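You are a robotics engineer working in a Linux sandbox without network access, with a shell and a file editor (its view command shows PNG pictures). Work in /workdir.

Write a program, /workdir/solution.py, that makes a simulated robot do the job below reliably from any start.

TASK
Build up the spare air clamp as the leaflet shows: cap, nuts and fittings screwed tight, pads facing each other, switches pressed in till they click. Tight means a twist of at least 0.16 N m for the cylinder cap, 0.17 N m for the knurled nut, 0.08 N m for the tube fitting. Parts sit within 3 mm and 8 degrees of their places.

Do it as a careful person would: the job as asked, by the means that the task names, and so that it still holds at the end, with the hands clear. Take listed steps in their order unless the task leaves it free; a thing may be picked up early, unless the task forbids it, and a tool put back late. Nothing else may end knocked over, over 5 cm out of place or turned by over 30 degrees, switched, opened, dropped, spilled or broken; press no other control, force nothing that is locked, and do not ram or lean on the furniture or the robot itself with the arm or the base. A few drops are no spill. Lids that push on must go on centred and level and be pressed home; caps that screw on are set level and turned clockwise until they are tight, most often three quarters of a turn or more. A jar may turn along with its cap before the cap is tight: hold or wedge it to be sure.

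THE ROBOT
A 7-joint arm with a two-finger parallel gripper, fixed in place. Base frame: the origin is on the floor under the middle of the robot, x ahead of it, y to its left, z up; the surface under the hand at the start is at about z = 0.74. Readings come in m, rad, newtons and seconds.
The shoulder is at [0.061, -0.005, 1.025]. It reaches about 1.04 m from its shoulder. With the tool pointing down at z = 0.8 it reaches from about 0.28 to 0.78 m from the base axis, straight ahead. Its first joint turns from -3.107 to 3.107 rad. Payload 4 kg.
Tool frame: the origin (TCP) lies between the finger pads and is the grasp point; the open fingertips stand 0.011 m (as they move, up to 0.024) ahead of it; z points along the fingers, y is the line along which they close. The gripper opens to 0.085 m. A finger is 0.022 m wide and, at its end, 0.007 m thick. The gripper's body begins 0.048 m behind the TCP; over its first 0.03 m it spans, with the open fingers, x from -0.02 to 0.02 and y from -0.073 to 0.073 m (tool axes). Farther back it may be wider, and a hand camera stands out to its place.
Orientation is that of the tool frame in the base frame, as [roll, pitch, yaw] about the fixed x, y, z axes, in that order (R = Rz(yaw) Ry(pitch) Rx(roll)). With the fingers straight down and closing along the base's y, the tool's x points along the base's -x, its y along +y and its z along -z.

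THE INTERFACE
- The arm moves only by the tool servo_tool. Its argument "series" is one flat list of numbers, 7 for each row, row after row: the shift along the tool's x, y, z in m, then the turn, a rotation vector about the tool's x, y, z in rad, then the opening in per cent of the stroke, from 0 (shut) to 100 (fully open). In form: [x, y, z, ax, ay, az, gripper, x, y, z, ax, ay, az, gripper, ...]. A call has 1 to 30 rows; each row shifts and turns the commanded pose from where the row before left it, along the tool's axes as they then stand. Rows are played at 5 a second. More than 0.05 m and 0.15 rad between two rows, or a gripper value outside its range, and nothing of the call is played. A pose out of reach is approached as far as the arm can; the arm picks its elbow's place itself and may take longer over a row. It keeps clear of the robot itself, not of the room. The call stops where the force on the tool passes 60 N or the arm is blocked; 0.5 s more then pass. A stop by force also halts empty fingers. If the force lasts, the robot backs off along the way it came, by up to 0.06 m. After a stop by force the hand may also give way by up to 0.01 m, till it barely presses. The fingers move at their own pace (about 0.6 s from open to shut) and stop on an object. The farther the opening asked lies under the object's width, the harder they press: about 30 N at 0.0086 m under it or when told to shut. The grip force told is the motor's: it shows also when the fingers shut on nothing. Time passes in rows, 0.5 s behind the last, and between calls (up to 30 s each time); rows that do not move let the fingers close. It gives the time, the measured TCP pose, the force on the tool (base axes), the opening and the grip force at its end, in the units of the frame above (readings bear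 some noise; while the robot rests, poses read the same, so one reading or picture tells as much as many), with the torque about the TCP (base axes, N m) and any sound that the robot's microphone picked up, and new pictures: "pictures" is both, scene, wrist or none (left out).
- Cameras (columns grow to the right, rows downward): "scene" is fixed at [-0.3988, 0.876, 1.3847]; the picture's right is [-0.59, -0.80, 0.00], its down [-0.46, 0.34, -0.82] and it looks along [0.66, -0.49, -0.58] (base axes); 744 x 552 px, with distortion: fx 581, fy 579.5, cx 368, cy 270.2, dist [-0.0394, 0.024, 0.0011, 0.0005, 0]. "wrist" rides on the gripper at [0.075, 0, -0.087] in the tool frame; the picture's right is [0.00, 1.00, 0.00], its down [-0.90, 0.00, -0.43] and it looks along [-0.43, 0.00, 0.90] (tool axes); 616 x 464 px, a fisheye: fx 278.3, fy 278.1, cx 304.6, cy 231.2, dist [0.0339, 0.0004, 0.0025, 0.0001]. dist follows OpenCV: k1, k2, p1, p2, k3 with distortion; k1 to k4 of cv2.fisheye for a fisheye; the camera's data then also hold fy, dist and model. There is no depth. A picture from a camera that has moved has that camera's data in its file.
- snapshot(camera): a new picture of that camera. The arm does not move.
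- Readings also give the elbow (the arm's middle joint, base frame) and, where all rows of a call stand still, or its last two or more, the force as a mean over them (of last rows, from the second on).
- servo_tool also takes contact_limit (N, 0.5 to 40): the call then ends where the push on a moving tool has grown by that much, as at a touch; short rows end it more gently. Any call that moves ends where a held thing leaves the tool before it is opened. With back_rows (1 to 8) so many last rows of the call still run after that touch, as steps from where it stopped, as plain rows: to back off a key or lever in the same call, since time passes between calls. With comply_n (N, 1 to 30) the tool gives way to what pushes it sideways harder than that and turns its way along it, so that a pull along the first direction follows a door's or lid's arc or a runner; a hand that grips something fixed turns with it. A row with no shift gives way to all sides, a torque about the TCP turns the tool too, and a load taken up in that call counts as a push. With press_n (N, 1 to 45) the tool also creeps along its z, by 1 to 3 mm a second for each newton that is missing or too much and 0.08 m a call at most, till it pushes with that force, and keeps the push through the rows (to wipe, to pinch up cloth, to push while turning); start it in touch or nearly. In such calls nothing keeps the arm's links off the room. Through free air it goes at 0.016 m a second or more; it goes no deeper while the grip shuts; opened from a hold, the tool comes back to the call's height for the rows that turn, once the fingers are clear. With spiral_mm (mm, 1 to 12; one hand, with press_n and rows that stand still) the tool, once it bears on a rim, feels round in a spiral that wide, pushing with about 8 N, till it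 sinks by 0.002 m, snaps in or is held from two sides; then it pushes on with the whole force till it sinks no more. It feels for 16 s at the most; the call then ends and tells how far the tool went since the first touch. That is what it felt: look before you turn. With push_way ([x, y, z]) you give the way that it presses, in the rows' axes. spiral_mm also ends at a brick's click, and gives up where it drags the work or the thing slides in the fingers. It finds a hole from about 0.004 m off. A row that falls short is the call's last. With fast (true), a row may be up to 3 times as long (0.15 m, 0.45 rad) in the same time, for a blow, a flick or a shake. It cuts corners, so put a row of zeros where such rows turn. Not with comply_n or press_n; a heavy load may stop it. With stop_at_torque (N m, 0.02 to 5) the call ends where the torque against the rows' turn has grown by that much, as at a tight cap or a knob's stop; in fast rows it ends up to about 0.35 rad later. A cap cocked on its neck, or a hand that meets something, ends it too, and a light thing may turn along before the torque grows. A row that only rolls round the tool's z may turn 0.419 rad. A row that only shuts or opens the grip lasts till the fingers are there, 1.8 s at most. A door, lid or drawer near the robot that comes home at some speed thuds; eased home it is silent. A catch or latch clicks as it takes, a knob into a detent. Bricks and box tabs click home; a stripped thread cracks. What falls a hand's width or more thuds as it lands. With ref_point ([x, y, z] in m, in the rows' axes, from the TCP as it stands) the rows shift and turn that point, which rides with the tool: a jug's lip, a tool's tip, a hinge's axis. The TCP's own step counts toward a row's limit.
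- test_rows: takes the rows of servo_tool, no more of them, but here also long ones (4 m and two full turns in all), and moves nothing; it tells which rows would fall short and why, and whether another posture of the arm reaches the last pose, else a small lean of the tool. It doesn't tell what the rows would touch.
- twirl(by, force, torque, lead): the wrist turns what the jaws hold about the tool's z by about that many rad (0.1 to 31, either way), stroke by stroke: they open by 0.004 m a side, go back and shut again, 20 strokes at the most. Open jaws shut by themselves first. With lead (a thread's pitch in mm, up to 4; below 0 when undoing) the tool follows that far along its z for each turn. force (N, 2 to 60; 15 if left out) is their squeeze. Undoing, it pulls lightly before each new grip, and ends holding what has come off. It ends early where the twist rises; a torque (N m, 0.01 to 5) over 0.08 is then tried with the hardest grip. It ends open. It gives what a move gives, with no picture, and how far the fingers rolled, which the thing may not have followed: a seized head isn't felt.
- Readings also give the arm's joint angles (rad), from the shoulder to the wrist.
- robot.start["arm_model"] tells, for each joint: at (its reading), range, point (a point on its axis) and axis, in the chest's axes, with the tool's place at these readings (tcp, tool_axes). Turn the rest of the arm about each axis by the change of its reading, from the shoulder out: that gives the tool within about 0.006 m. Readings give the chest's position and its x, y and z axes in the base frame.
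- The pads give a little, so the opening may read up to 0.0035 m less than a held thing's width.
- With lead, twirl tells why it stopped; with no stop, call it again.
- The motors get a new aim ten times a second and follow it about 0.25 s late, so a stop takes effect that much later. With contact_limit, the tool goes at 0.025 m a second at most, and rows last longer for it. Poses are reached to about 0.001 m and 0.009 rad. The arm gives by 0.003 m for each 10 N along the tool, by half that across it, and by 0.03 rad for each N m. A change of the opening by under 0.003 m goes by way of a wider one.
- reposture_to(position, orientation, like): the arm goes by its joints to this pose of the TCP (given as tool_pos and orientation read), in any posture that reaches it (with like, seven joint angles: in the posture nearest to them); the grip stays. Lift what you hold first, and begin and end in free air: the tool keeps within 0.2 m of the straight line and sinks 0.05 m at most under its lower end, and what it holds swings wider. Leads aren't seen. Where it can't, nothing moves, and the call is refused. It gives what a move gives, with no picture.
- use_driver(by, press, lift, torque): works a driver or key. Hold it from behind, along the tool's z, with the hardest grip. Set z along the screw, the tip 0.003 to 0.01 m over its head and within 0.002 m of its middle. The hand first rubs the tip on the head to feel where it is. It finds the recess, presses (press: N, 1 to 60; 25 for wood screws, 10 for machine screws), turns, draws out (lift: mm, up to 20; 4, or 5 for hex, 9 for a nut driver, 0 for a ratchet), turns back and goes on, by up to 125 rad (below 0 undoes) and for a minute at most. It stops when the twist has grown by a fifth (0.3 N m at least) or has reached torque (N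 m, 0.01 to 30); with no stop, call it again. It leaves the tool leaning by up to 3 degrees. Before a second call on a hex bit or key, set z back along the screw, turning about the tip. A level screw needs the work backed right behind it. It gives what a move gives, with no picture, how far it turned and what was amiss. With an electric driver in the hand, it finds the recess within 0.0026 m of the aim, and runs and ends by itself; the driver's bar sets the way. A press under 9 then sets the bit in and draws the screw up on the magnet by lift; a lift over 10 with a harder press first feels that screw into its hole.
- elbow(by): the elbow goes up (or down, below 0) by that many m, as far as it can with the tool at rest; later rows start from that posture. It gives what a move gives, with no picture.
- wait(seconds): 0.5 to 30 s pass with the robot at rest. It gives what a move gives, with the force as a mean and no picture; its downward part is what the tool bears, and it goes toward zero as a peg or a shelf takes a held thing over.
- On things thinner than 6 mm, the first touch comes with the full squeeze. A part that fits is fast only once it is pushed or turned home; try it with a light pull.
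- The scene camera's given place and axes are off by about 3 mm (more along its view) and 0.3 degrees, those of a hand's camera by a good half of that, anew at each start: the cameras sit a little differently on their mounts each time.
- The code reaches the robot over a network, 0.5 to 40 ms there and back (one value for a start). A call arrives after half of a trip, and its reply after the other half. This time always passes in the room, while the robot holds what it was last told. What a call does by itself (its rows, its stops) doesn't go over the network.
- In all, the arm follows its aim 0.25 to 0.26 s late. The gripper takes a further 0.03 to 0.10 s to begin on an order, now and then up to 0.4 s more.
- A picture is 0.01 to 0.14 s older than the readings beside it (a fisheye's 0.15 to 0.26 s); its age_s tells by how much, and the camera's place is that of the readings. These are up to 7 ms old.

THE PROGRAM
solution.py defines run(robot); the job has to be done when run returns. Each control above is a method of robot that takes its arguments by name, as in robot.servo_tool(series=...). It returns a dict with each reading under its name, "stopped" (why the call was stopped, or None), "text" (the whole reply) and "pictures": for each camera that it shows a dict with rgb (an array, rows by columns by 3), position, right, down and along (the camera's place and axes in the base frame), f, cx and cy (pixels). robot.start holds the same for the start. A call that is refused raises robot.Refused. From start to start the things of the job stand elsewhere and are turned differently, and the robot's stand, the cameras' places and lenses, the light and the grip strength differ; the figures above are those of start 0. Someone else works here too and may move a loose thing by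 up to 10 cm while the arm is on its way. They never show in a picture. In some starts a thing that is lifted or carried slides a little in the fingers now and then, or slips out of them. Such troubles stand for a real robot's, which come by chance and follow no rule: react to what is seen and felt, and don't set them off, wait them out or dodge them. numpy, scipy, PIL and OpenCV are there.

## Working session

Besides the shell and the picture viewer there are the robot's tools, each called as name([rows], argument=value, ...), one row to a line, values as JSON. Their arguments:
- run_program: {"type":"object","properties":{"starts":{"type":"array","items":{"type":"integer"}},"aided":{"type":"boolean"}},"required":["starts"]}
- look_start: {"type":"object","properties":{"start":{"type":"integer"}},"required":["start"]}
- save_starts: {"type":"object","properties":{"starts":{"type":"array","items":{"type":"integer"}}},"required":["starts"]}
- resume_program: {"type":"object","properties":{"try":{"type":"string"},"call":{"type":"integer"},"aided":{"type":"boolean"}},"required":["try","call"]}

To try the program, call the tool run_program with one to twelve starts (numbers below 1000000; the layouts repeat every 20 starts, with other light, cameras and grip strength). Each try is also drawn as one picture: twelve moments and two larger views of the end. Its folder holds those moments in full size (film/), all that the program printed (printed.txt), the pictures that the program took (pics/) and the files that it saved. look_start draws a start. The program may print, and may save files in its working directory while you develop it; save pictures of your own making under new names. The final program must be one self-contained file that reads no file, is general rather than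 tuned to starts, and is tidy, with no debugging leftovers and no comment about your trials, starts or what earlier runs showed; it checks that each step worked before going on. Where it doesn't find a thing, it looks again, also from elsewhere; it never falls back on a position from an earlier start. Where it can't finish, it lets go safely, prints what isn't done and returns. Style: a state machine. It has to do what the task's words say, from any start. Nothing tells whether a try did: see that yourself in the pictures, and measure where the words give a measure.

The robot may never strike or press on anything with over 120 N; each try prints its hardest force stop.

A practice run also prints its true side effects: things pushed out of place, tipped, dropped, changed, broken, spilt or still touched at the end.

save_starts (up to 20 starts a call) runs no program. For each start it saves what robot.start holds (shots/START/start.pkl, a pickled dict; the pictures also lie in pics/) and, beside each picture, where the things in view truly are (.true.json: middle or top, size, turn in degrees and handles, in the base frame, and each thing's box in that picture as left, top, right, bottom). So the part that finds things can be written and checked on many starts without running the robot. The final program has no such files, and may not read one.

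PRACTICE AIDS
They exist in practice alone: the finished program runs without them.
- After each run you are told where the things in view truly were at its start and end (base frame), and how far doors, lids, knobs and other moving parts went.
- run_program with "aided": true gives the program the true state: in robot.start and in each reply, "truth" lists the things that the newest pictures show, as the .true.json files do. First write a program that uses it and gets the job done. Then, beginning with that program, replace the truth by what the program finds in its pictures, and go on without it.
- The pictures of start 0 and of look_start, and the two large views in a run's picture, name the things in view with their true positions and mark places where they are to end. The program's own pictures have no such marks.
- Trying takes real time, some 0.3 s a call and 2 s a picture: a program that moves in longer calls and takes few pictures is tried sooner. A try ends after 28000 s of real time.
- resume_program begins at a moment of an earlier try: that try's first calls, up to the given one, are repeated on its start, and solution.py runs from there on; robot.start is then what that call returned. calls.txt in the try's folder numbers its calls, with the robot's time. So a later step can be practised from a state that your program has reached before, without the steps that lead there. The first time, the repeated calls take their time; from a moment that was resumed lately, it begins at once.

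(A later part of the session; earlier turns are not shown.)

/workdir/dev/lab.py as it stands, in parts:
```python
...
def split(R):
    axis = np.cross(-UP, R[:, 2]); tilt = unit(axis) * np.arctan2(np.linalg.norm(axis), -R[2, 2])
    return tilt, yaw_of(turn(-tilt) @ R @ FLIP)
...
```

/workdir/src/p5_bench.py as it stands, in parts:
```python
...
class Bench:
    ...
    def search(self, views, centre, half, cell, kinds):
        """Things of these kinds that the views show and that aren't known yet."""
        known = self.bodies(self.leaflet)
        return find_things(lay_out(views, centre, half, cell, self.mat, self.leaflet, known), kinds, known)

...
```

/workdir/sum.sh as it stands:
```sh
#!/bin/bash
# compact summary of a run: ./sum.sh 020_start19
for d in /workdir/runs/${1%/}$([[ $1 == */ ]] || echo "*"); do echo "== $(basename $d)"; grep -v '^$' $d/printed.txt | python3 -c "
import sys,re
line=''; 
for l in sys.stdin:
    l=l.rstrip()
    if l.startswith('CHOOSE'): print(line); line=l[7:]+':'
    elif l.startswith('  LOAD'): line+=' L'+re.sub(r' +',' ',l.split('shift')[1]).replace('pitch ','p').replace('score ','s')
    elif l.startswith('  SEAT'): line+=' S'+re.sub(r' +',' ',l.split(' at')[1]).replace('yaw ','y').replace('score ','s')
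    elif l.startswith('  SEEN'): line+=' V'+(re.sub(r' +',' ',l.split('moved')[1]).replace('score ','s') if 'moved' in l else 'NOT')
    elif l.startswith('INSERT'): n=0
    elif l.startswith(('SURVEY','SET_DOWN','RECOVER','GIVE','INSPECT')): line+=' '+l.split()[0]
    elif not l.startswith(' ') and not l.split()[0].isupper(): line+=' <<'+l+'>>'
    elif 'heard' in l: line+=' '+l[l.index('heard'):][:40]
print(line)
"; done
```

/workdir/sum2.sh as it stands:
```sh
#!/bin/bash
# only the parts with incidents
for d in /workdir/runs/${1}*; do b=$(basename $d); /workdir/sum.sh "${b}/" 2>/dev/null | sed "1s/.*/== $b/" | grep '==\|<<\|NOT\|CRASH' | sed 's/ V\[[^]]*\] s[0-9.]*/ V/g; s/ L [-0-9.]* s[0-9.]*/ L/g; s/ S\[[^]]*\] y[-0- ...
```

View /workdir/runs/027_start45/film.png

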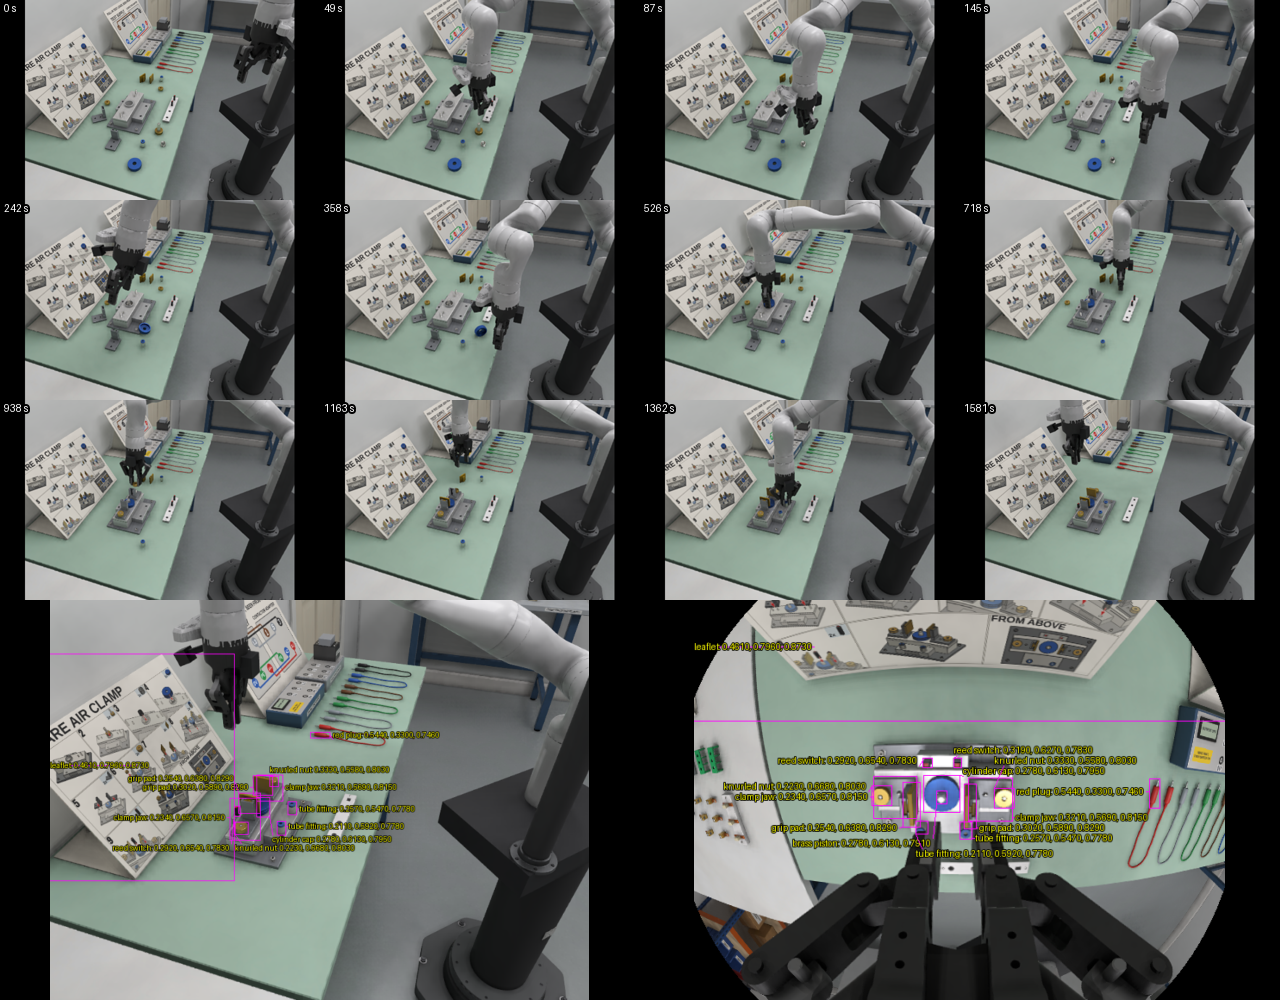

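```bash
cd /workdir; grep -l crack runs/027*/printed.txt; grep -ho "heard: [a-z ,]*" runs/027*/printed.txt | sort | uniq -c
```

```text
      2 heard: pop
     15 heard: snap
      9 heard: snap 
```

run_program(starts=[52,53,54,55,56,57,58,59,60,61,62,63], aided=false)

```text
start 52: the program ran to its end; ended at 1040 s after 485 calls; force stops 0; side effects: none; picture: runs/028_start52/film.png
truly, at the start (base frame, m): brass piston middle [0.129, 0.779, 0.765], turned 36.0 degrees; piston spring middle [0.407, 0.396, 0.747], turned -162.0 degrees; clamp jaw middle [0.046, 0.7, 0.767], turned 125.0 degrees; grip pad middle [0.025, 0.554, 0.759], turned -3.0 degrees; clamp jaw middle [0.118, 0.668, 0.767], turned -152.0 degrees; grip pad middle [0.228, 0.714, 0.759], turned -76.0 degrees; cylinder cap middle [0.288, 0.652, 0.747], turned 137.0 degrees; knurled nut middle [0.365, 0.449, 0.747], turned 57.0 degrees; tube fitting middle [0.418, 0.336, 0.755], turned 44.0 degrees; reed switch middle [0.193, 0.401, 0.759], turned -45.0 degrees; knurled nut middle [0.376, 0.303, 0.747], turned 136.0 degrees; tube fitting middle [0.066, 0.616, 0.755], turned 117.0 degrees; reed switch middle [0.221, 0.373, 0.759], turned -45.0 degrees; red lead middle [0.449, 0.203, 0.743]; red plug middle [0.508, 0.295, 0.746], turned -45.0 degrees; red plug middle [0.54, 0.264, 0.746], turned -45.0 degrees
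truly, at the end (base frame, m): brass piston middle [0.243, 0.578, 0.791], turned -27.0 degrees; clamp jaw middle [0.199, 0.622, 0.815], turned 135.0 degrees; grip pad middle [0.219, 0.603, 0.829], turned 135.0 degrees; clamp jaw middle [0.286, 0.534, 0.815], turned -46.0 degrees; grip pad middle [0.267, 0.553, 0.829], turned -46.0 degrees; cylinder cap middle [0.243, 0.578, 0.795], turned 164.0 degrees; knurled nut middle [0.298, 0.523, 0.803], turned -74.0 degrees; tube fitting middle [0.221, 0.511, 0.778], turned 44.0 degrees; reed switch middle [0.284, 0.592, 0.783], turned -45.0 degrees; knurled nut middle [0.187, 0.633, 0.803], turned -151.0 degrees; tube fitting middle [0.176, 0.556, 0.778], turned 73.0 degrees; reed switch middle [0.257, 0.619, 0.783], turned -46.0 degrees; leaflet middle [0.429, 0.724, 0.873], turned -49.0 degrees; red plug middle [0.508, 0.295, 0.746], turned -45.0 degrees

start 53: the program ran to its end; ended at 1239 s after 585 calls; force stops 0; side effects: none; picture: runs/028_start53/film.png
truly, at the start (base frame, m): brass piston middle [0.155, 0.497, 0.765], turned 70.0 degrees; piston spring middle [0.344, 0.629, 0.747], turned 176.0 degrees; clamp jaw middle [-0.029, 0.586, 0.767], turned -58.0 degrees; grip pad middle [0.388, 0.442, 0.759], turned -61.0 degrees; clamp jaw middle [0.064, 0.529, 0.767], turned -74.0 degrees; grip pad middle [0.305, 0.665, 0.759], turned 120.0 degrees; cylinder cap middle [0.21, 0.676, 0.747], turned 16.0 degrees; knurled nut middle [0.435, 0.51, 0.747], turned 175.0 degrees; tube fitting middle [0.356, 0.421, 0.748], turned -135.0 degrees; reed switch middle [0.228, 0.366, 0.759], turned -45.0 degrees; knurled nut middle [0.407, 0.402, 0.747], turned 115.0 degrees; tube fitting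 middle [0.242, 0.289, 0.755], turned -67.0 degrees; reed switch middle [0.257, 0.337, 0.759], turned -45.0 degrees; red plug middle [0.544, 0.259, 0.746], turned -45.0 degrees; red plug middle [0.575, 0.228, 0.746], turned -45.0 degrees; red lead middle [0.484, 0.168, 0.743]
truly, at the end (base frame, m): brass piston middle [0.278, 0.542, 0.791], turned 63.0 degrees; clamp jaw middle [0.321, 0.498, 0.815], turned -46.0 degrees; grip pad middle [0.302, 0.518, 0.829], turned -46.0 degrees; clamp jaw middle [0.235, 0.586, 0.815], turned 134.0 degrees; grip pad middle [0.254, 0.566, 0.829], turned 134.0 degrees; cylinder cap middle [0.278, 0.542, 0.795], turned -17.0 degrees; knurled nut middle [0.223, 0.598, 0.803], turned -141.0 degrees; tube fitting middle [0.211, 0.521, 0.778], turned 111.0 degrees; reed switch middle [0.292, 0.583, 0.783], turned -46.0 degrees; knurled nut middle [0.333, 0.487, 0.803], turned -80.0 degrees; tube fitting middle [0.257, 0.476, 0.778], turned -75.0 degrees; reed switch middle [0.319, 0.556, 0.783], turned -44.0 degrees; leaflet middle [0.451, 0.735, 0.873], turned -46.0 degrees; red plug middle [0.544, 0.259, 0.746], turned -45.0 degrees

start 54: the program ran to its end; ended at 1003 s after 466 calls; force stops 0; side effects: none; picture: runs/028_start54/film.png
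truly, at the start (base frame, m): brass piston middle [0.105, 0.534, 0.765], turned 102.0 degrees; piston spring middle [0.474, 0.512, 0.747], turned 163.0 degrees; clamp jaw middle [0.128, 0.631, 0.767], turned -179.0 degrees; grip pad middle [0.199, 0.543, 0.759], turned 168.0 degrees; clamp jaw middle [0.17, 0.764, 0.767], turned -38.0 degrees; grip pad middle [0.488, 0.426, 0.759], turned 92.0 degrees; cylinder cap middle [0.098, 0.717, 0.747], turned -1.0 degrees; knurled nut middle [0.392, 0.42, 0.747], turned -74.0 degrees; tube fitting middle [0.047, 0.683, 0.755], turned 61.0 degrees; reed switch middle [0.264, 0.401, 0.759], turned -45.0 degrees; knurled nut middle [0.34, 0.405, 0.747], turned 130.0 degrees; tube fitting middle [0.196, 0.707, 0.755], turned 57.0 degrees; reed switch middle [0.292, 0.373, 0.759], turned -45.0 degrees
truly, at the end (base frame, m): brass piston middle [0.313, 0.577, 0.791], turned 79.0 degrees; clamp jaw middle [0.27, 0.622, 0.815], turned 134.0 degrees; grip pad middle [0.339, 0.554, 0.829], turned -45.0 degrees; clamp jaw middle [0.358, 0.534, 0.815], turned -45.0 degrees; grip pad middle [0.289, 0.602, 0.829], turned 134.0 degrees; cylinder cap middle [0.313, 0.578, 0.795], turned -25.0 degrees; knurled nut middle [0.368, 0.523, 0.803], turned 167.0 degrees; tube fitting middle [0.247, 0.556, 0.778], turned 26.0 degrees; reed switch middle [0.354, 0.592, 0.783], turned -44.0 degrees; knurled nut middle [0.258, 0.633, 0.803], turned 177.0 degrees; tube fitting middle [0.292, 0.511, 0.778], turned 26.0 degrees; reed switch middle [0.327, 0.619, 0.783], turned -46.0 degrees; leaflet middle [0.493, 0.717, 0.873], turned -49.0 degrees; red plug middle [0.579, 0.295, 0.746], turned -45.0 degrees

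start 55: the program ran to its end; ended at 1276 s after 605 calls; force stops 0; side effects: none; picture: runs/028_start55/film.png
truly, at the start (base frame, m): brass piston middle [0.401, 0.281, 0.765], turned 53.0 degrees; piston spring middle [0.598, 0.363, 0.747], turned -173.0 degrees; clamp jaw middle [0.511, 0.513, 0.767], turned -92.0 degrees; grip pad middle [0.642, 0.417, 0.759], turned -44.0 degrees; clamp jaw middle [0.609, 0.505, 0.767], turned -22.0 degrees; grip pad middle [0.365, 0.334, 0.759], turned 83.0 degrees; cylinder cap middle [0.384, 0.424, 0.747], turned 137.0 degrees; knurled nut middle [0.52, 0.086, 0.747], turned 142.0 degrees; tube fitting middle [0.442, 0.161, 0.755], turned 145.0 degrees; reed switch middle [0.37, 0.197, 0.759], turned -90.0 degrees; knurled nut middle [0.392, 0.07, 0.747], turned 113.0 degrees; tube fitting middle [0.628, 0.239, 0.755], turned -110.0 degrees; reed switch middle [0.37, 0.157, 0.759], turned -90.0 degrees; red plug middle [0.518, -0.101, 0.746], turned -90.0 degrees
truly, at the end (base frame, m): brass piston middle [0.53, 0.287, 0.791], turned 40.0 degrees; clamp jaw middle [0.53, 0.349, 0.815], turned 90.0 degrees; grip pad middle [0.531, 0.253, 0.829], turned -90.0 degrees; clamp jaw middle [0.53, 0.225, 0.815], turned -90.0 degrees; grip pad middle [0.53, 0.321, 0.829], turned 90.0 degrees; cylinder cap middle [0.53, 0.287, 0.795], turned 108.0 degrees; knurled nut middle [0.53, 0.365, 0.803], turned -168.0 degrees; tube fitting middle [0.468, 0.255, 0.778], turned 98.0 degrees; reed switch middle [0.569, 0.268, 0.783], turned -90.0 degrees; knurled nut middle [0.53, 0.209, 0.803], turned 169.0 degrees; tube fitting middle [0.468, 0.319, 0.778], turned -123.0 degrees; reed switch middle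 [0.569, 0.306, 0.783], turned -90.0 degrees; leaflet middle [0.781, 0.319, 0.873], turned -92.0 degrees; red plug middle [0.518, -0.101, 0.746], turned -90.0 degrees

start 56: the program ran to its end; ended at 1289 s after 558 calls; force stops 0; side effects: none; picture: runs/028_start56/film.png
truly, at the start (base frame, m): brass piston middle [0.499, 0.415, 0.765], turned 67.0 degrees; piston spring middle [0.716, 0.422, 0.747], turned -99.0 degrees; clamp jaw middle [0.502, 0.492, 0.767], turned -95.0 degrees; grip pad middle [0.691, 0.055, 0.759], turned -5.0 degrees; clamp jaw middle [0.605, 0.517, 0.767], turned 34.0 degrees; grip pad middle [0.726, 0.158, 0.759], turned -12.0 degrees; cylinder cap middle [0.431, 0.519, 0.747], turned 86.0 degrees; knurled nut middle [0.58, 0.131, 0.747], turned -5.0 degrees; tube fitting middle [0.525, 0.004, 0.755], turned 174.0 degrees; reed switch middle [0.47, 0.197, 0.759], turned -90.0 degrees; knurled nut middle [0.515, 0.175, 0.747], turned 119.0 degrees; tube fitting middle [0.72, 0.317, 0.755], turned 87.0 degrees; reed switch middle [0.47, 0.157, 0.759], turned -90.0 degrees
truly, at the end (base frame, m): brass piston middle [0.63, 0.288, 0.791], turned 50.0 degrees; clamp jaw middle [0.63, 0.225, 0.815], turned -90.0 degrees; grip pad middle [0.63, 0.322, 0.829], turned 90.0 degrees; clamp jaw middle [0.63, 0.35, 0.815], turned 90.0 degrees; grip pad middle [0.63, 0.253, 0.829], turned -90.0 degrees; cylinder cap middle [0.63, 0.287, 0.795], turned 71.0 degrees; knurled nut middle [0.63, 0.365, 0.803], turned 45.0 degrees; tube fitting middle [0.568, 0.319, 0.778], turned 174.0 degrees; reed switch middle [0.669, 0.268, 0.783], turned -90.0 degrees; knurled nut middle [0.63, 0.209, 0.803], turned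 4.0 degrees; tube fitting middle [0.568, 0.255, 0.778], turned 55.0 degrees; reed switch middle [0.669, 0.306, 0.783], turned -90.0 degrees; leaflet middle [0.88, 0.319, 0.873], turned -92.0 degrees; red plug middle [0.618, -0.101, 0.746], turned -90.0 degrees

start 57: the program ran to its end; ended at 1160 s after 523 calls; force stops 0; side effects: none; picture: runs/028_start57/film.png
truly, at the start (base frame, m): brass piston middle [0.068, 0.599, 0.765], turned -15.0 degrees; piston spring middle [0.322, 0.344, 0.747], turned -108.0 degrees; clamp jaw middle [0.319, 0.662, 0.767], turned -37.0 degrees; grip pad middle [0.479, 0.498, 0.759], turned -161.0 degrees; clamp jaw middle [0.157, 0.658, 0.767], turned -44.0 degrees; grip pad middle [0.457, 0.311, 0.759], turned 140.0 degrees; cylinder cap middle [0.243, 0.823, 0.747], turned -89.0 degrees; knurled nut middle [0.404, 0.582, 0.747], turned -47.0 degrees; tube fitting middle [0.182, 0.455, 0.755], turned 124.0 degrees; reed switch middle [0.264, 0.33, 0.759], turned -45.0 degrees; knurled nut middle [0.144, 0.58, 0.747], turned 112.0 degrees; tube fitting middle [0.344, 0.604, 0.748], turned 137.0 degrees; reed switch middle [0.292, 0.302, 0.759], turned -45.0 degrees; red plug middle [0.579, 0.224, 0.746], turned -45.0 degrees; red lead middle [0.519, 0.132, 0.743]; red plug middle [0.61, 0.193, 0.746], turned -45.0 degrees
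truly, at the end (base frame, m): brass piston middle [0.313, 0.507, 0.791], turned -41.0 degrees; clamp jaw middle [0.357, 0.464, 0.815], turned -44.0 degrees; grip pad middle [0.337, 0.482, 0.829], turned -44.0 degrees; clamp jaw middle [0.269, 0.551, 0.815], turned 135.0 degrees; grip pad middle [0.289, 0.532, 0.829], turned 135.0 degrees; cylinder cap middle [0.313, 0.507, 0.795], turned 102.0 degrees; knurled nut middle [0.258, 0.562, 0.803], turned -5.0 degrees; tube fitting middle [0.292, 0.441, 0.778], turned 97.0 degrees; reed switch middle [0.354, 0.521, 0.783], turned -45.0 degrees; knurled nut middle [0.368, 0.452, 0.803], turned -35.0 degrees; tube fitting middle [0.247, 0.486, 0.778], turned -69.0 degrees; reed switch middle [0.327, 0.548, 0.783], turned -45.0 degrees; leaflet middle [0.496, 0.69, 0.873], turned -45.0 degrees; red plug middle [0.579, 0.224, 0.746], turned -45.0 degrees

start 58: the program ran to its end; ended at 966 s after 452 calls; force stops 0; side effects: none; picture: runs/028_start58/film.png
truly, at the start (base frame, m): brass piston middle [0.355, 0.593, 0.765], turned 7.0 degrees; piston spring middle [0.294, 0.511, 0.747], turned 22.0 degrees; clamp jaw middle [0.394, 0.518, 0.767], turned 122.0 degrees; grip pad middle [0.55, 0.022, 0.759], turned -112.0 degrees; clamp jaw middle [0.465, 0.475, 0.767], turned 124.0 degrees; grip pad middle [0.625, 0.155, 0.759], turned 120.0 degrees; cylinder cap middle [0.244, 0.445, 0.747], turned 176.0 degrees; knurled nut middle [0.267, 0.327, 0.747], turned 6.0 degrees; tube fitting middle [0.566, 0.074, 0.755], turned 122.0 degrees; reed switch middle [0.441, 0.153, 0.759], turned -45.0 degrees; knurled nut middle [0.622, 0.334, 0.747], turned 105.0 degrees; tube fitting middle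 [0.346, 0.286, 0.755], turned -43.0 degrees; reed switch middle [0.469, 0.125, 0.759], turned -45.0 degrees; contact bridge middle [0.069, 0.575, 0.755], turned -45.0 degrees; contact bridge middle [0.097, 0.603, 0.755], turned -45.0 degrees; contact bridge middle [0.125, 0.631, 0.755], turned -45.0 degrees
truly, at the end (base frame, m): brass piston middle [0.49, 0.331, 0.791], turned -15.0 degrees; clamp jaw middle [0.446, 0.374, 0.815], turned 135.0 degrees; grip pad middle [0.515, 0.306, 0.829], turned -44.0 degrees; clamp jaw middle [0.534, 0.286, 0.815], turned -44.0 degrees; grip pad middle [0.466, 0.355, 0.829], turned 135.0 degrees; cylinder cap middle [0.49, 0.33, 0.795], turned 145.0 degrees; knurled nut middle [0.435, 0.385, 0.803], turned -128.0 degrees; tube fitting middle [0.469, 0.264, 0.778], turned 157.0 degrees; reed switch middle [0.531, 0.344, 0.783], turned -45.0 degrees; knurled nut middle [0.545, 0.275, 0.803], turned 10.0 degrees; tube fitting middle [0.424, 0.309, 0.778], turned -36.0 degrees; reed switch middle [0.504, 0.371, 0.783], turned -44.0 degrees; leaflet middle [0.663, 0.489, 0.873], turned -46.0 degrees; red plug middle [0.756, 0.047, 0.746], turned -45.0 degrees

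start 59: the program ran to its end; ended at 1031 s after 473 calls; force stops 0; side effects: none; picture: runs/028_start59/film.png
truly, at the start (base frame, m): brass piston middle [0.499, 0.544, 0.765], turned -160.0 degrees; piston spring middle [0.413, 0.204, 0.747], turned -83.0 degrees; clamp jaw middle [0.552, 0.461, 0.767], turned -115.0 degrees; grip pad middle [0.468, 0.084, 0.759], turned -92.0 degrees; clamp jaw middle [0.402, 0.361, 0.767], turned 172.0 degrees; grip pad middle [0.378, 0.004, 0.759], turned -155.0 degrees; cylinder cap middle [0.518, 0.138, 0.747], turned 82.0 degrees; knurled nut middle [0.523, 0.011, 0.747], turned -166.0 degrees; tube fitting middle [0.627, 0.085, 0.755], turned 80.0 degrees; reed switch middle [0.37, 0.197, 0.759], turned -90.0 degrees; knurled nut middle [0.607, 0.151, 0.747], turned -50.0 degrees; tube fitting middle [0.313, 0.28, 0.755], turned -99.0 degrees; reed switch middle [0.37, 0.157, 0.759], turned -90.0 degrees; leaflet middle [0.776, 0.274, 0.873], turned -88.0 degrees
truly, at the end (base frame, m): brass piston middle [0.529, 0.287, 0.791], turned -174.0 degrees; clamp jaw middle [0.53, 0.226, 0.815], turned -91.0 degrees; grip pad middle [0.53, 0.321, 0.829], turned 90.0 degrees; clamp jaw middle [0.53, 0.349, 0.815], turned 90.0 degrees; grip pad middle [0.53, 0.253, 0.829], turned -91.0 degrees; cylinder cap middle [0.53, 0.287, 0.795], turned 61.0 degrees; knurled nut middle [0.53, 0.365, 0.803], turned -102.0 degrees; tube fitting middle [0.468, 0.319, 0.778], turned 67.0 degrees; reed switch middle [0.569, 0.268, 0.783], turned -91.0 degrees; knurled nut middle [0.53, 0.209, 0.803], turned 16.0 degrees; tube fitting middle [0.468, 0.255, 0.778], turned -128.0 degrees; reed switch middle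 [0.569, 0.306, 0.783], turned -89.0 degrees; leaflet middle [0.776, 0.274, 0.873], turned -88.0 degrees; red plug middle [0.518, -0.101, 0.746], turned -90.0 degrees

start 60: the program ran to its end; ended at 1037 s after 476 calls; force stops 0; side effects: none; picture: runs/028_start60/film.png
truly, at the start (base frame, m): brass piston middle [0.108, 0.402, 0.765], turned 49.0 degrees; piston spring middle [0.125, 0.657, 0.747], turned -126.0 degrees; clamp jaw middle [0.062, 0.737, 0.767], turned -23.0 degrees; grip pad middle [0.199, 0.758, 0.759], turned -67.0 degrees; clamp jaw middle [0.132, 0.79, 0.767], turned 158.0 degrees; grip pad middle [0.325, 0.649, 0.759], turned 155.0 degrees; cylinder cap middle [0.269, 0.688, 0.747], turned 157.0 degrees; knurled nut middle [0.366, 0.559, 0.747], turned -101.0 degrees; tube fitting middle [0.379, 0.469, 0.755], turned -9.0 degrees; reed switch middle [0.193, 0.401, 0.759], turned -45.0 degrees; knurled nut middle [0.395, 0.284, 0.747], turned 42.0 degrees; tube fitting middle [0.071, 0.533, 0.755], turned -111.0 degrees; reed switch middle [0.221, 0.373, 0.759], turned -45.0 degrees
truly, at the end (base frame, m): brass piston middle [0.243, 0.578, 0.791], turned 32.0 degrees; clamp jaw middle [0.199, 0.621, 0.815], turned 135.0 degrees; grip pad middle [0.267, 0.554, 0.829], turned -44.0 degrees; clamp jaw middle [0.286, 0.534, 0.815], turned -44.0 degrees; grip pad middle [0.218, 0.602, 0.829], turned 135.0 degrees; cylinder cap middle [0.243, 0.578, 0.795], turned -160.0 degrees; knurled nut middle [0.298, 0.523, 0.803], turned 159.0 degrees; tube fitting middle [0.221, 0.511, 0.778], turned -27.0 degrees; reed switch middle [0.284, 0.592, 0.783], turned -44.0 degrees; knurled nut middle [0.187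, 0.633, 0.803], turned 105.0 degrees; tube fitting middle [0.176, 0.556, 0.778], turned -155.0 degrees; reed switch middle [0.257, 0.619, 0.783], turned -44.0 degrees; leaflet middle [0.428, 0.745, 0.873], turned -45.0 degrees; red plug middle [0.508, 0.295, 0.746], turned -45.0 degrees

start 61: the program ran to its end; ended at 997 s after 458 calls; force stops 0; side effects: none; picture: runs/028_start61/film.png
truly, at the start (base frame, m): brass piston middle [0.408, 0.317, 0.765], turned 167.0 degrees; piston spring middle [0.257, 0.55, 0.747], turned 90.0 degrees; clamp jaw middle [0.156, 0.628, 0.767], turned -158.0 degrees; grip pad middle [0.571, 0.401, 0.759], turned -148.0 degrees; clamp jaw middle [0.21, 0.811, 0.767], turned -79.0 degrees; grip pad middle [0.53, 0.493, 0.759], turned 107.0 degrees; cylinder cap middle [0.144, 0.73, 0.747], turned -52.0 degrees; knurled nut middle [0.267, 0.709, 0.747], turned 107.0 degrees; tube fitting middle [0.414, 0.424, 0.755], turned 36.0 degrees; reed switch middle [0.334, 0.401, 0.759], turned -45.0 degrees; knurled nut middle [0.258, 0.656, 0.747], turned 136.0 degrees; tube fitting middle [0.466, 0.468, 0.755], turned -6.0 degrees; reed switch middle [0.363, 0.373, 0.759], turned -45.0 degrees; red lead middle [0.59, 0.203, 0.743]; grey lead middle [0.656, 0.137, 0.743]; red plug middle [0.65, 0.295, 0.746], turned -45.0 degrees
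truly, at the end (base frame, m): brass piston middle [0.384, 0.578, 0.791], turned -177.0 degrees; clamp jaw middle [0.34, 0.622, 0.815], turned 135.0 degrees; grip pad middle [0.409, 0.554, 0.829], turned -45.0 degrees; clamp jaw middle [0.428, 0.534, 0.815], turned -45.0 degrees; grip pad middle [0.359, 0.602, 0.829], turned 135.0 degrees; cylinder cap middle [0.384, 0.578, 0.795], turned -80.0 degrees; knurled nut middle [0.439, 0.523, 0.803], turned -43.0 degrees; tube fitting middle [0.317, 0.556, 0.778], turned -1.0 degrees; reed switch middle [0.398, 0.619, 0.783], turned -46.0 degrees; knurled nut middle [0.329, 0.633, 0.803], turned -56.0 degrees; tube fitting middle [0.363, 0.511, 0.778], turned 69.0 degrees; reed switch middle [0.425, 0.592, 0.783], turned -45.0 degrees; leaflet middle [0.538, 0.767, 0.873], turned -43.0 degrees; red plug middle [0.65, 0.295, 0.746], turned -45.0 degrees

start 62: the program ran to its end; ended at 1052 s after 489 calls; force stops 0; side effects: none; picture: runs/028_start62/film.png
truly, at the start (base frame, m): brass piston middle [0.305, 0.281, 0.765], turned -37.0 degrees; piston spring middle [0.525, 0.55, 0.747], turned 33.0 degrees; clamp jaw middle [0.57, 0.455, 0.767], turned -102.0 degrees; grip pad middle [0.368, 0.321, 0.759], turned -42.0 degrees; clamp jaw middle [0.415, 0.459, 0.767], turned 173.0 degrees; grip pad middle [0.719, 0.081, 0.759], turned 144.0 degrees; cylinder cap middle [0.331, 0.504, 0.747], turned -74.0 degrees; knurled nut middle [0.343, 0.052, 0.747], turned 7.0 degrees; tube fitting middle [0.441, 0.164, 0.755], turned 114.0 degrees; reed switch middle [0.37, 0.197, 0.759], turned -90.0 degrees; knurled nut middle [0.448, 0.081, 0.747], turned 162.0 degrees; tube fitting middle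 [0.476, 0.003, 0.755], turned -118.0 degrees; reed switch middle [0.37, 0.157, 0.759], turned -90.0 degrees
truly, at the end (base frame, m): brass piston middle [0.53, 0.288, 0.791], turned -49.0 degrees; clamp jaw middle [0.53, 0.225, 0.815], turned -90.0 degrees; grip pad middle [0.53, 0.322, 0.829], turned 91.0 degrees; clamp jaw middle [0.53, 0.349, 0.815], turned 90.0 degrees; grip pad middle [0.53, 0.252, 0.829], turned -89.0 degrees; cylinder cap middle [0.53, 0.287, 0.795], turned -102.0 degrees; knurled nut middle [0.53, 0.209, 0.803], turned -123.0 degrees; tube fitting middle [0.468, 0.255, 0.778], turned 67.0 degrees; reed switch middle [0.569, 0.268, 0.783], turned -89.0 degrees; knurled nut middle [0.53, 0.365, 0.803], turned -148.0 degrees; tube fitting middle [0.468, 0.319, 0.778], turned -118.0 degrees; reed switch middle [0.569, 0.306, 0.783], turned -89.0 degrees; leaflet middle [0.786, 0.355, 0.873], turned -91.0 degrees; red plug middle [0.518, -0.101, 0.746], turned -90.0 degrees

start 63: the program ran to its end; ended at 1044 s after 474 calls; force stops 0; side effects: none; picture: runs/028_start63/film.png
truly, at the start (base frame, m): brass piston middle [0.496, 0.513, 0.765], turned -119.0 degrees; piston spring middle [0.423, 0.165, 0.747], turned 13.0 degrees; clamp jaw middle [0.64, 0.276, 0.767], turned -106.0 degrees; grip pad middle [0.617, 0.474, 0.759], turned -41.0 degrees; clamp jaw middle [0.605, 0.561, 0.767], turned -122.0 degrees; grip pad middle [0.348, 0.069, 0.759], turned -118.0 degrees; cylinder cap middle [0.39, 0.553, 0.747], turned 8.0 degrees; knurled nut middle [0.479, 0.132, 0.747], turned 85.0 degrees; tube fitting middle [0.353, 0.384, 0.755], turned -141.0 degrees; reed switch middle [0.37, 0.247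, 0.759], turned -90.0 degrees; knurled nut middle [0.531, 0.089, 0.747], turned 42.0 degrees; tube fitting middle [0.43, 0.397, 0.755], turned -41.0 degrees; reed switch middle [0.37, 0.207, 0.759], turned -90.0 degrees; red plug middle [0.518, -0.051, 0.746], turned -90.0 degrees; red plug middle [0.518, -0.095, 0.746], turned -90.0 degrees; red lead middle [0.411, -0.073, 0.743]
truly, at the end (base frame, m): brass piston middle [0.53, 0.338, 0.791], turned -128.0 degrees; clamp jaw middle [0.53, 0.4, 0.815], turned 90.0 degrees; grip pad middle [0.53, 0.303, 0.829], turned -92.0 degrees; clamp jaw middle [0.529, 0.275, 0.815], turned -91.0 degrees; grip pad middle [0.53, 0.372, 0.829], turned 91.0 degrees; cylinder cap middle [0.53, 0.337, 0.795], turned -11.0 degrees; knurled nut middle [0.53, 0.415, 0.803], turned 136.0 degrees; tube fitting middle [0.468, 0.369, 0.778], turned 162.0 degrees; reed switch middle [0.569, 0.318, 0.783], turned -88.0 degrees; knurled nut middle [0.53, 0.259, 0.803], turned 93.0 degrees; tube fitting middle [0.468, 0.305, 0.778], turned -41.0 degrees; reed switch middle [0.569, 0.356, 0.783], turned -89.0 degrees; leaflet middle [0.789, 0.361, 0.873], turned -92.0 degrees; red plug middle [0.518, -0.051, 0.746], turned -90.0 degrees
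```

```bash
cd /workdir; ./sum2.sh 028 400 | grep -v "built up" ; grep -l crack runs/028*/printed.txt; grep -ho "heard: [a-z ,]*" runs/028*/printed.txt | sort | uniq -c; grep -B6 -A3 "heard: pop" runs/027*/printed.txt | grep -v '^$' | cut -c1-230 | sed 's/runs.027_//; s/printed.txt//'
```

```text
== 028_start52
== 028_start53
tube fitting t915: V L <<insert: the tube fitting does not slide in>> R SET_DOWN L
== 028_start54
== 028_start55
jaw t250: V <<pick: the fingers missed the jaw>> R SV
knurled nut t587: V <<align: the knurled nut has left the fingers>> R SV
tube fitting t938: V L <<insert: the tube fitting does not slide in>> R SET_DOWN L
== 028_start56
jaw t219: V <<pick: the jaw has left the fingers>> R SV INSPECT S NOT S NOT
== 028_start57
== 028_start58
== 028_start59
== 028_start60
== 028_start61
== 028_start62
== 028_start63
      9 heard: snap
     15 heard: snap 
start41/-    t1097 n4 p[ 45.9  20.2 100. ] foot[38.5 19.9 52.3] e[-1.1  0.6  0.3] F[0.2, -0.3, 0.2] Tz-0.01 o9.4/23.2 
start41/-    t1098 n4 p[46.3 19.  93.8] foot[38.9 18.7 46.1] e[-0.6  0.3 -0.7] F[-1.0, -0.5, -0.3] Tz0.02 o9.4/24.2 
start41/-    t1099 n3 p[46.4 19.4 92.1] foot[39.1 19.1 44.4] e[-0.5  0.5 -0. ] F[-0.1, -0.3, 0.2] Tz0.03 o9.4/23.5 
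start41/-    t1100 n3 p[46.5 19.5 90. ] foot[39.2 19.1 42.3] e[-0.5  0.8  0.1] F[-0.4, -0.2, -0.4] Tz0.01 o9.4/23.6 
start41/-    t1104 n18 p[46.1 19.  73.6] foot[38.8 18.7 25.9] e[-0.4  0.2  4.5] F[-0.6, -0.4, 5.3] Tz-0.02 o8.7/23.7 heard: snap
start41/-RELEASE reed switch t1104
start41/:    t1106 n1 p[46.5 19.5 75.1] foot[39.2 19.2 27.4] e[-0.5  0.8  1.5] F[0.3, -0.1, 0.0] Tz0.01 o8.7/24.0 heard: pop
start41/-    t1108 n1 p[46.4 19.5 74.2] foot[39.1 19.1 26.5] e[-0.5  0.7  0.6] F[0.4, 0.5, -0.2] Tz0.01 o17.3/0.2 
start41/-    t1110 n7 p[ 46.9  18.9 147.5] e[ 0.1  0.7 -1.1] F[0.5, -0.1, -0.9] Tz0.03 o17.3/0.1 
start41/-CHECK reed switch t1110
--
start43/-    t1001 n2 p[46.3 19.7 81.2] foot[39.5 19.6 33.6] e[-0.   0.6  0.4] F[-1.4, -1.4, 1.0] Tz0.02 o9.1/27.5 
start43/-    t1002 n4 p[46.1 18.6 77.1] foot[39.3 18.5 29.5] e[-0.3 -0.1 -0.4] F[-0.5, 0.5, -0.2] Tz-0.02 o9.1/27.6 
start43/-    t1003 n2 p[46.3 19.4 76. ] foot[39.5 19.3 28.4] e[-0.3  0.4  0. ] F[0.0, 0.0, 0.6] Tz0.0 o9.1/28.3 
start43/-    t1005 n6 p[45.9 19.3 73.8] foot[39.2 19.2 26.2] e[-0.7  0.3  0. ] F[-1.3, 0.4, 0.6] Tz-0.01 o9.1/28.1 heard: snap | stopped in row 6: TOUCH
start43/-RELEASE reed switch t1005
start43/-    t1006 n1 p[46.  19.4 73.8] foot[39.1 19.3 26.2] e[-0.6  0.4  0. ] F[-2.4, -0.7, 1.3] Tz-0.02 o9.1/28.3 
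start43/:    t1007 n1 p[46.9 19.1 73.7] foot[40.  19.  26.1] e[ 0.3  0.1 -0.1] F[-0.4, 0.3, 0.8] Tz0.01 o16.7/0.1 heard: pop
start43/-    t1009 n7 p[ 46.6  19.1 148.5] e[ 0.   0.1 -0.3] F[0.9, -0.3, 0.4] Tz-0.01 o16.7/0.1 
start43/-CHECK reed switch t1009
start43/-    snap 43
```

```bash
cd /workdir; grep -c "heard: pop" runs/0*/printed.txt | grep -v ':0'; python3 - <<'EOF'
import glob,re
for f in sorted(glob.glob('/workdir/runs/02[678]*/printed.txt')):
    L=[l.rstrip() for l in open(f) if l.strip()]
    for i,l in enumerate(L):
        if l.startswith('RELEASE reed'):
            def g(l):
                p=re.search(r' p\[(.*?)\]',l)[1].split(); e=re.search(r' e\[(.*?)\]',l)[1].split(); F=re.search(r' F\[(.*?)\]',l)[1].replace(',','').split(); o=re.search(r' o(\S+)/(\S+)',l)
                return [float(x) for x in p],[float(x) for x in e],[float(x) for x in F],o[1],('POP' if 'pop' in l else '')+('snap' if 'snap' in l else '')+(' T' if 'TOUCH' in l else '')
            a,b,c=g(L[i-1]),g(L[i+1]),g(L[i+2])
            d=lambda u,v:' '.join(f'{y-x:4.1f}' for x,y in zip(u[0],v[0]))
            print(f.split('/')[-2][1:].replace('_start','.'),f'z{a[0][2]} ez{a[1][2]:4.1f} F',*(f'{x:4.1f}' for x in a[2]),a[3],f'{a[4]:7}|',d(a,b),'F',*(f'{x:4.1f}' for x in b[2]),b[4],'|',d(b,c),c[4])
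EOF
```

```text
runs/021_start39/printed.txt:1
runs/023_start16/printed.txt:1
runs/027_start41/printed.txt:1
runs/027_start43/printed.txt:1
26.1 z74.4 ez 3.8 F -2.0 -3.5  6.2 8.7 snap   |  0.1  0.1 -0.1 F -0.4 -2.3  2.2  |  0.5  0.3 -0.9 
26.1 z75.1 ez 0.0 F -1.1 -0.3  0.0 8.9 snap T |  0.1  0.0 -0.1 F -0.9 -2.6  0.4  |  1.0  0.5 -0.1 
26.11 z74.1 ez 4.3 F  0.6 -1.8  7.6 8.5 snap   |  0.1 -0.1  0.0 F  0.9  0.1  2.1  | -0.2  0.0 -0.1 
26.11 z73.7 ez 0.0 F  0.0 -0.3  0.1 9.4 snap T |  0.1  0.2  0.0 F  0.6 -2.4  1.4  |  0.0  0.4  0.2 
26.4 z74.5 ez 3.4 F -2.3 -1.0  6.6 9.1 snap   |  0.0  0.0  0.0 F -2.2  0.2  1.6  | -0.2 -0.3 -1.0 
26.4 z73.8 ez 0.0 F -0.1 -1.4 -0.2 9.1 snap T |  0.0  0.0  0.0 F -0.2 -0.2  0.2  |  0.0  0.0 -0.1 
26.8 z75.5 ez-0.0 F  0.3  0.8  0.5 8.8 snap T | -0.2  0.0  0.0 F -0.5  2.0  0.0  |  0.0 -1.2  0.2 
27.40 z74.0 ez 4.3 F -1.6 -1.9  6.1 9.1 snap   | -0.1 -0.1  0.1 F -0.6  0.9  0.4  |  0.1 -0.9 -0.3 
27.40 z74.3 ez 4.0 F -0.4 -1.9  6.2 8.9 snap   |  0.0  0.0  0.0 F  0.3  1.0  0.4  |  0.0  0.0  0.0 
27.41 z73.6 ez 4.5 F -0.6 -0.4  5.3 8.7 snap   |  0.4  0.5  1.5 F  0.3 -0.1  0.0 POP | -0.1  0.0 -0.9 
27.41 z73.9 ez 4.1 F -0.4 -1.6  3.9 9.1 snap   |  0.0  0.0  0.0 F -0.2  0.7 -0.5  |  0.1  0.1 -0.1 
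27.42 z73.1 ez 4.1 F -0.4 -0.3  6.2 9.3 snap   |  0.0 -0.1  0.1 F  1.0  0.0  0.2  | -0.1  0.0 -0.2 
27.42 z73.5 ez 4.6 F -0.9 -0.1  7.5 9.0 snap   |  0.0 -0.1  0.0 F  1.1 -0.2  0.4  | -0.1  0.0 -0.1 
27.43 z73.8 ez 0.0 F -1.3  0.4  0.6 9.1 snap T |  0.1  0.1  0.0 F -2.4 -0.7  1.3  |  0.9 -0.3 -0.1 POP
27.43 z73.9 ez 3.8 F -3.8 -2.0  7.8 8.9 snap   |  0.0  0.0  0.0 F -1.4 -0.6  2.4  |  0.1 -0.4 -0.4 
27.44 z73.9 ez 4.5 F -0.7 -0.4  6.9 9.3 snap   |  0.0  0.0  0.1 F  0.2  1.0  1.6  | -0.1  0.0 -0.2 
27.44 z74.6 ez 4.0 F -1.4 -1.4  7.1 9.2 snap   |  0.0 -0.1  0.0 F -1.7  0.1  0.9  |  0.1 -0.4  0.0 
27.45 z74.0 ez 0.0 F  0.5 -0.5  0.6 8.7 snap T |  0.1  0.1  0.0 F  0.8 -2.0  1.6  | -0.4  1.0 -0.2 
27.45 z72.4 ez 4.1 F  1.7  2.2  5.4 9.2 snap   |  0.0  0.0  0.0 F  2.4  4.6 -0.9  | -0.1  0.0 -0.2 
27.46 z73.5 ez-0.0 F -2.9  0.2  1.2 9.3 snap T |  0.0  0.0  0.0 F -2.6  1.4  0.5  |  0.3 -0.8  0.0 
27.46 z73.8 ez 4.6 F -0.6 -1.9  7.1 9.1 snap   |  0.0 -0.1  0.1 F -0.3  0.8  1.2  | -0.1  0.1 -0.2 
27.47 z74.1 ez-0.0 F  0.1 -0.8  0.2 9.1 snap T |  0.0  0.0  0.0 F  0.0 -0.4 -0.9  | -0.3  0.3 -0.1 
27.47 z73.7 ez 0.0 F  0.9 -1.2  1.1 8.8 snap T | -0.1  0.0  0.0 F  1.4 -1.7  0.1  | -0.8  0.8  0.1 
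27.48 z73.5 ez 0.0 F  0.8  1.3  1.6 9.0 snap T |  0.0  0.0  0.0 F  0.1  2.0  0.2  | -0.7 -0.5 -0.3 
27.48 z74.1 ez 4.2 F  0.6  0.3  6.6 8.9 snap   | -0.1  0.0  0.0 F  4.5  1.1 -0.7  |  0.0  0.0 -0.2 
27.49 z74.0 ez 3.4 F -0.1 -0.2  3.4 9.2 snap   | -0.2 -0.4  0.0 F -0.2  2.8 -1.5  |  0.0 -0.9  1.0 
27.49 z72.4 ez 4.4 F  2.1 -0.7  7.2 9.2 snap   |  0.0  0.0  0.0 F  3.2  0.5  1.2  | -0.5  1.0  0.6 
27.50 z74.4 ez-0.0 F  0.2 -0.3  1.2 8.8 snap T |  0.0  0.0  0.0 F  0.1 -1.0  0.0  | -0.1  0.0  0.0 
27.50 z72.8 ez 4.2 F -5.9 -0.9  7.6 9.2 snap   | -0.1  0.0  0.0 F -3.6 -0.4  0.9  |  1.8  0.2  0.1 
27.51 z73.7 ez-0.0 F -0.3 -0.1  1.4 8.9 snap T |  0.0  0.0  0.0 F  0.9 -1.1  0.2  |  1.1  0.1  0.2 
27.51 z74.2 ez-0.0 F  0.4 -0.8  0.4 9.0 snap T |  0.0  0.0  0.0 F  0.2 -0.5  0.4  |  0.0  0.0  0.0 
28.52 z74.8 ez 0.0 F  0.4 -0.6  1.0 9.3 snap T |  0.0  0.0  0.0 F -0.6 -0.6  0.0  |  0.0  0.0  0.1 
28.52 z75.3 ez 0.0 F  1.1  0.0  1.0 8.6 snap T |  0.0  0.1  0.0 F  1.9 -0.4  0.5  | -1.0  0.7 -0.2 
28.53 z73.9 ez 4.6 F  0.9 -2.1  7.0 9.2 snap   | -0.1 -0.2  0.0 F  1.5  1.8  0.5  | -1.5  0.2 -0.3 
28.53 z73.9 ez 0.0 F  0.9  1.0  0.4 9.3 snap T |  0.0  0.0  0.0 F  0.2  0.6  1.1  | -0.7 -0.7  0.0 
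28.54 z73.9 ez 4.3 F  2.9  0.0  6.3 9.3 snap   | -0.2  0.0  0.0 F  3.4  2.9  1.1  |  0.0  0.0 -0.2 
28.54 z74.3 ez 4.7 F -1.0 -1.8  6.7 9.2 snap   |  0.0  0.0  0.0 F -0.1  0.4 -0.3  |  0.0  0.0 -0.1 
28.55 z72.9 ez 0.0 F  0.4  0.5 -0.3 8.7 snap T |  0.0  0.1  0.0 F  0.6 -2.0  1.1  | -0.4  0.8  0.2 
28.55 z73.4 ez-0.0 F  0.3  0.3  0.1 8.6 snap T |  0.0  0.0  0.0 F  0.6  0.1  1.0  |  0.0  0.0  0.1 
28.56 z75.9 ez 0.0 F  0.1  0.3  0.8 8.7 snap T |  0.0  0.0  0.0 F -0.2  0.5  0.1  |  0.0  0.0  0.0 
28.56 z73.9 ez 0.0 F  0.3 -1.3  0.6 8.9 snap T |  0.0  0.0  0.0 F  0.2 -1.4  0.4  | -0.2  0.4  0.0 
28.57 z74.8 ez 3.9 F  2.3 -1.3  7.4 8.8 snap   | -0.1  0.0  0.0 F  2.6 -0.5  0.6  | -0.5  0.7  0.0 
28.57 z73.9 ez 5.1 F -2.0 -1.8  7.3 8.6 snap   |  0.0 -0.1  0.0 F -2.5  0.6 -0.2  |  0.3 -0.9 -0.3 
28.58 z74.2 ez 4.3 F -1.1 -0.7  6.5 9.3 snap   | -0.1  0.0  0.0 F -0.4  0.1  0.3  |  0.2  0.5  0.1 
28.58 z73.8 ez 0.0 F -0.8  0.0  0.5 8.5 snap T |  0.1 -0.1  0.0 F -0.2 -0.6  0.5  |  0.8 -0.5  0.1 
28.59 z72.8 ez 4.5 F -0.3  2.4  7.7 9.2 snap   |  0.2 -0.1  0.0 F -1.4  2.5  1.0  |  0.7 -0.9 -0.1 
28.59 z75.2 ez-0.0 F  0.2 -0.2 -0.2 9.3 snap T |  0.0  0.0  0.1 F  0.0 -1.1  0.8  |  0.0  0.0  0.0 
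28.60 z73.5 ez 4.5 F -1.3 -1.2  5.6 9.1 snap   |  0.1 -0.1  0.0 F -1.7 -0.5  1.7  |  0.2 -0.6  0.6 
28.60 z74.2 ez 3.9 F -0.1  0.0  5.4 9.1 snap   |  0.0  0.0  0.0 F  0.8 -0.3 -0.4  | -0.1  0.0 -0.1 
28.61 z73.8 ez 4.7 F -0.7  1.8  5.4 9.3 snap   | -0.1  0.0  0.0 F  2.0  2.9  0.3  | -1.1 -0.6 -0.2 
28.61 z74.4 ez 4.5 F -1.8 -2.1  7.6 9.5 snap   |  0.0  0.0  0.0 F -1.3 -0.3  2.2  |  1.0 -0.5 -0.9 
28.62 z74.3 ez 0.0 F -1.2  0.1  1.0 8.9 snap T |  0.0  0.0  0.0 F -0.9  0.4 -0.4  |  0.5 -0.8  0.0 
28.62 z73.4 ez 3.0 F  1.5 -1.4  5.7 9.3 snap   | -0.1  0.0  0.0 F  2.5 -1.2  1.9  | -0.9  0.3 -0.7 
28.63 z73.3 ez 3.9 F -0.8 -2.1  6.0 9.3 snap   |  0.0 -0.1  0.0 F  0.2 -0.4 -0.1  |  0.0 -0.1 -0.1 
28.63 z74.1 ez-0.0 F -0.6  0.4  0.4 8.9 snap T |  0.0  0.0  0.0 F -0.1 -0.2  0.5  |  0.0  0.0  0.0 
```

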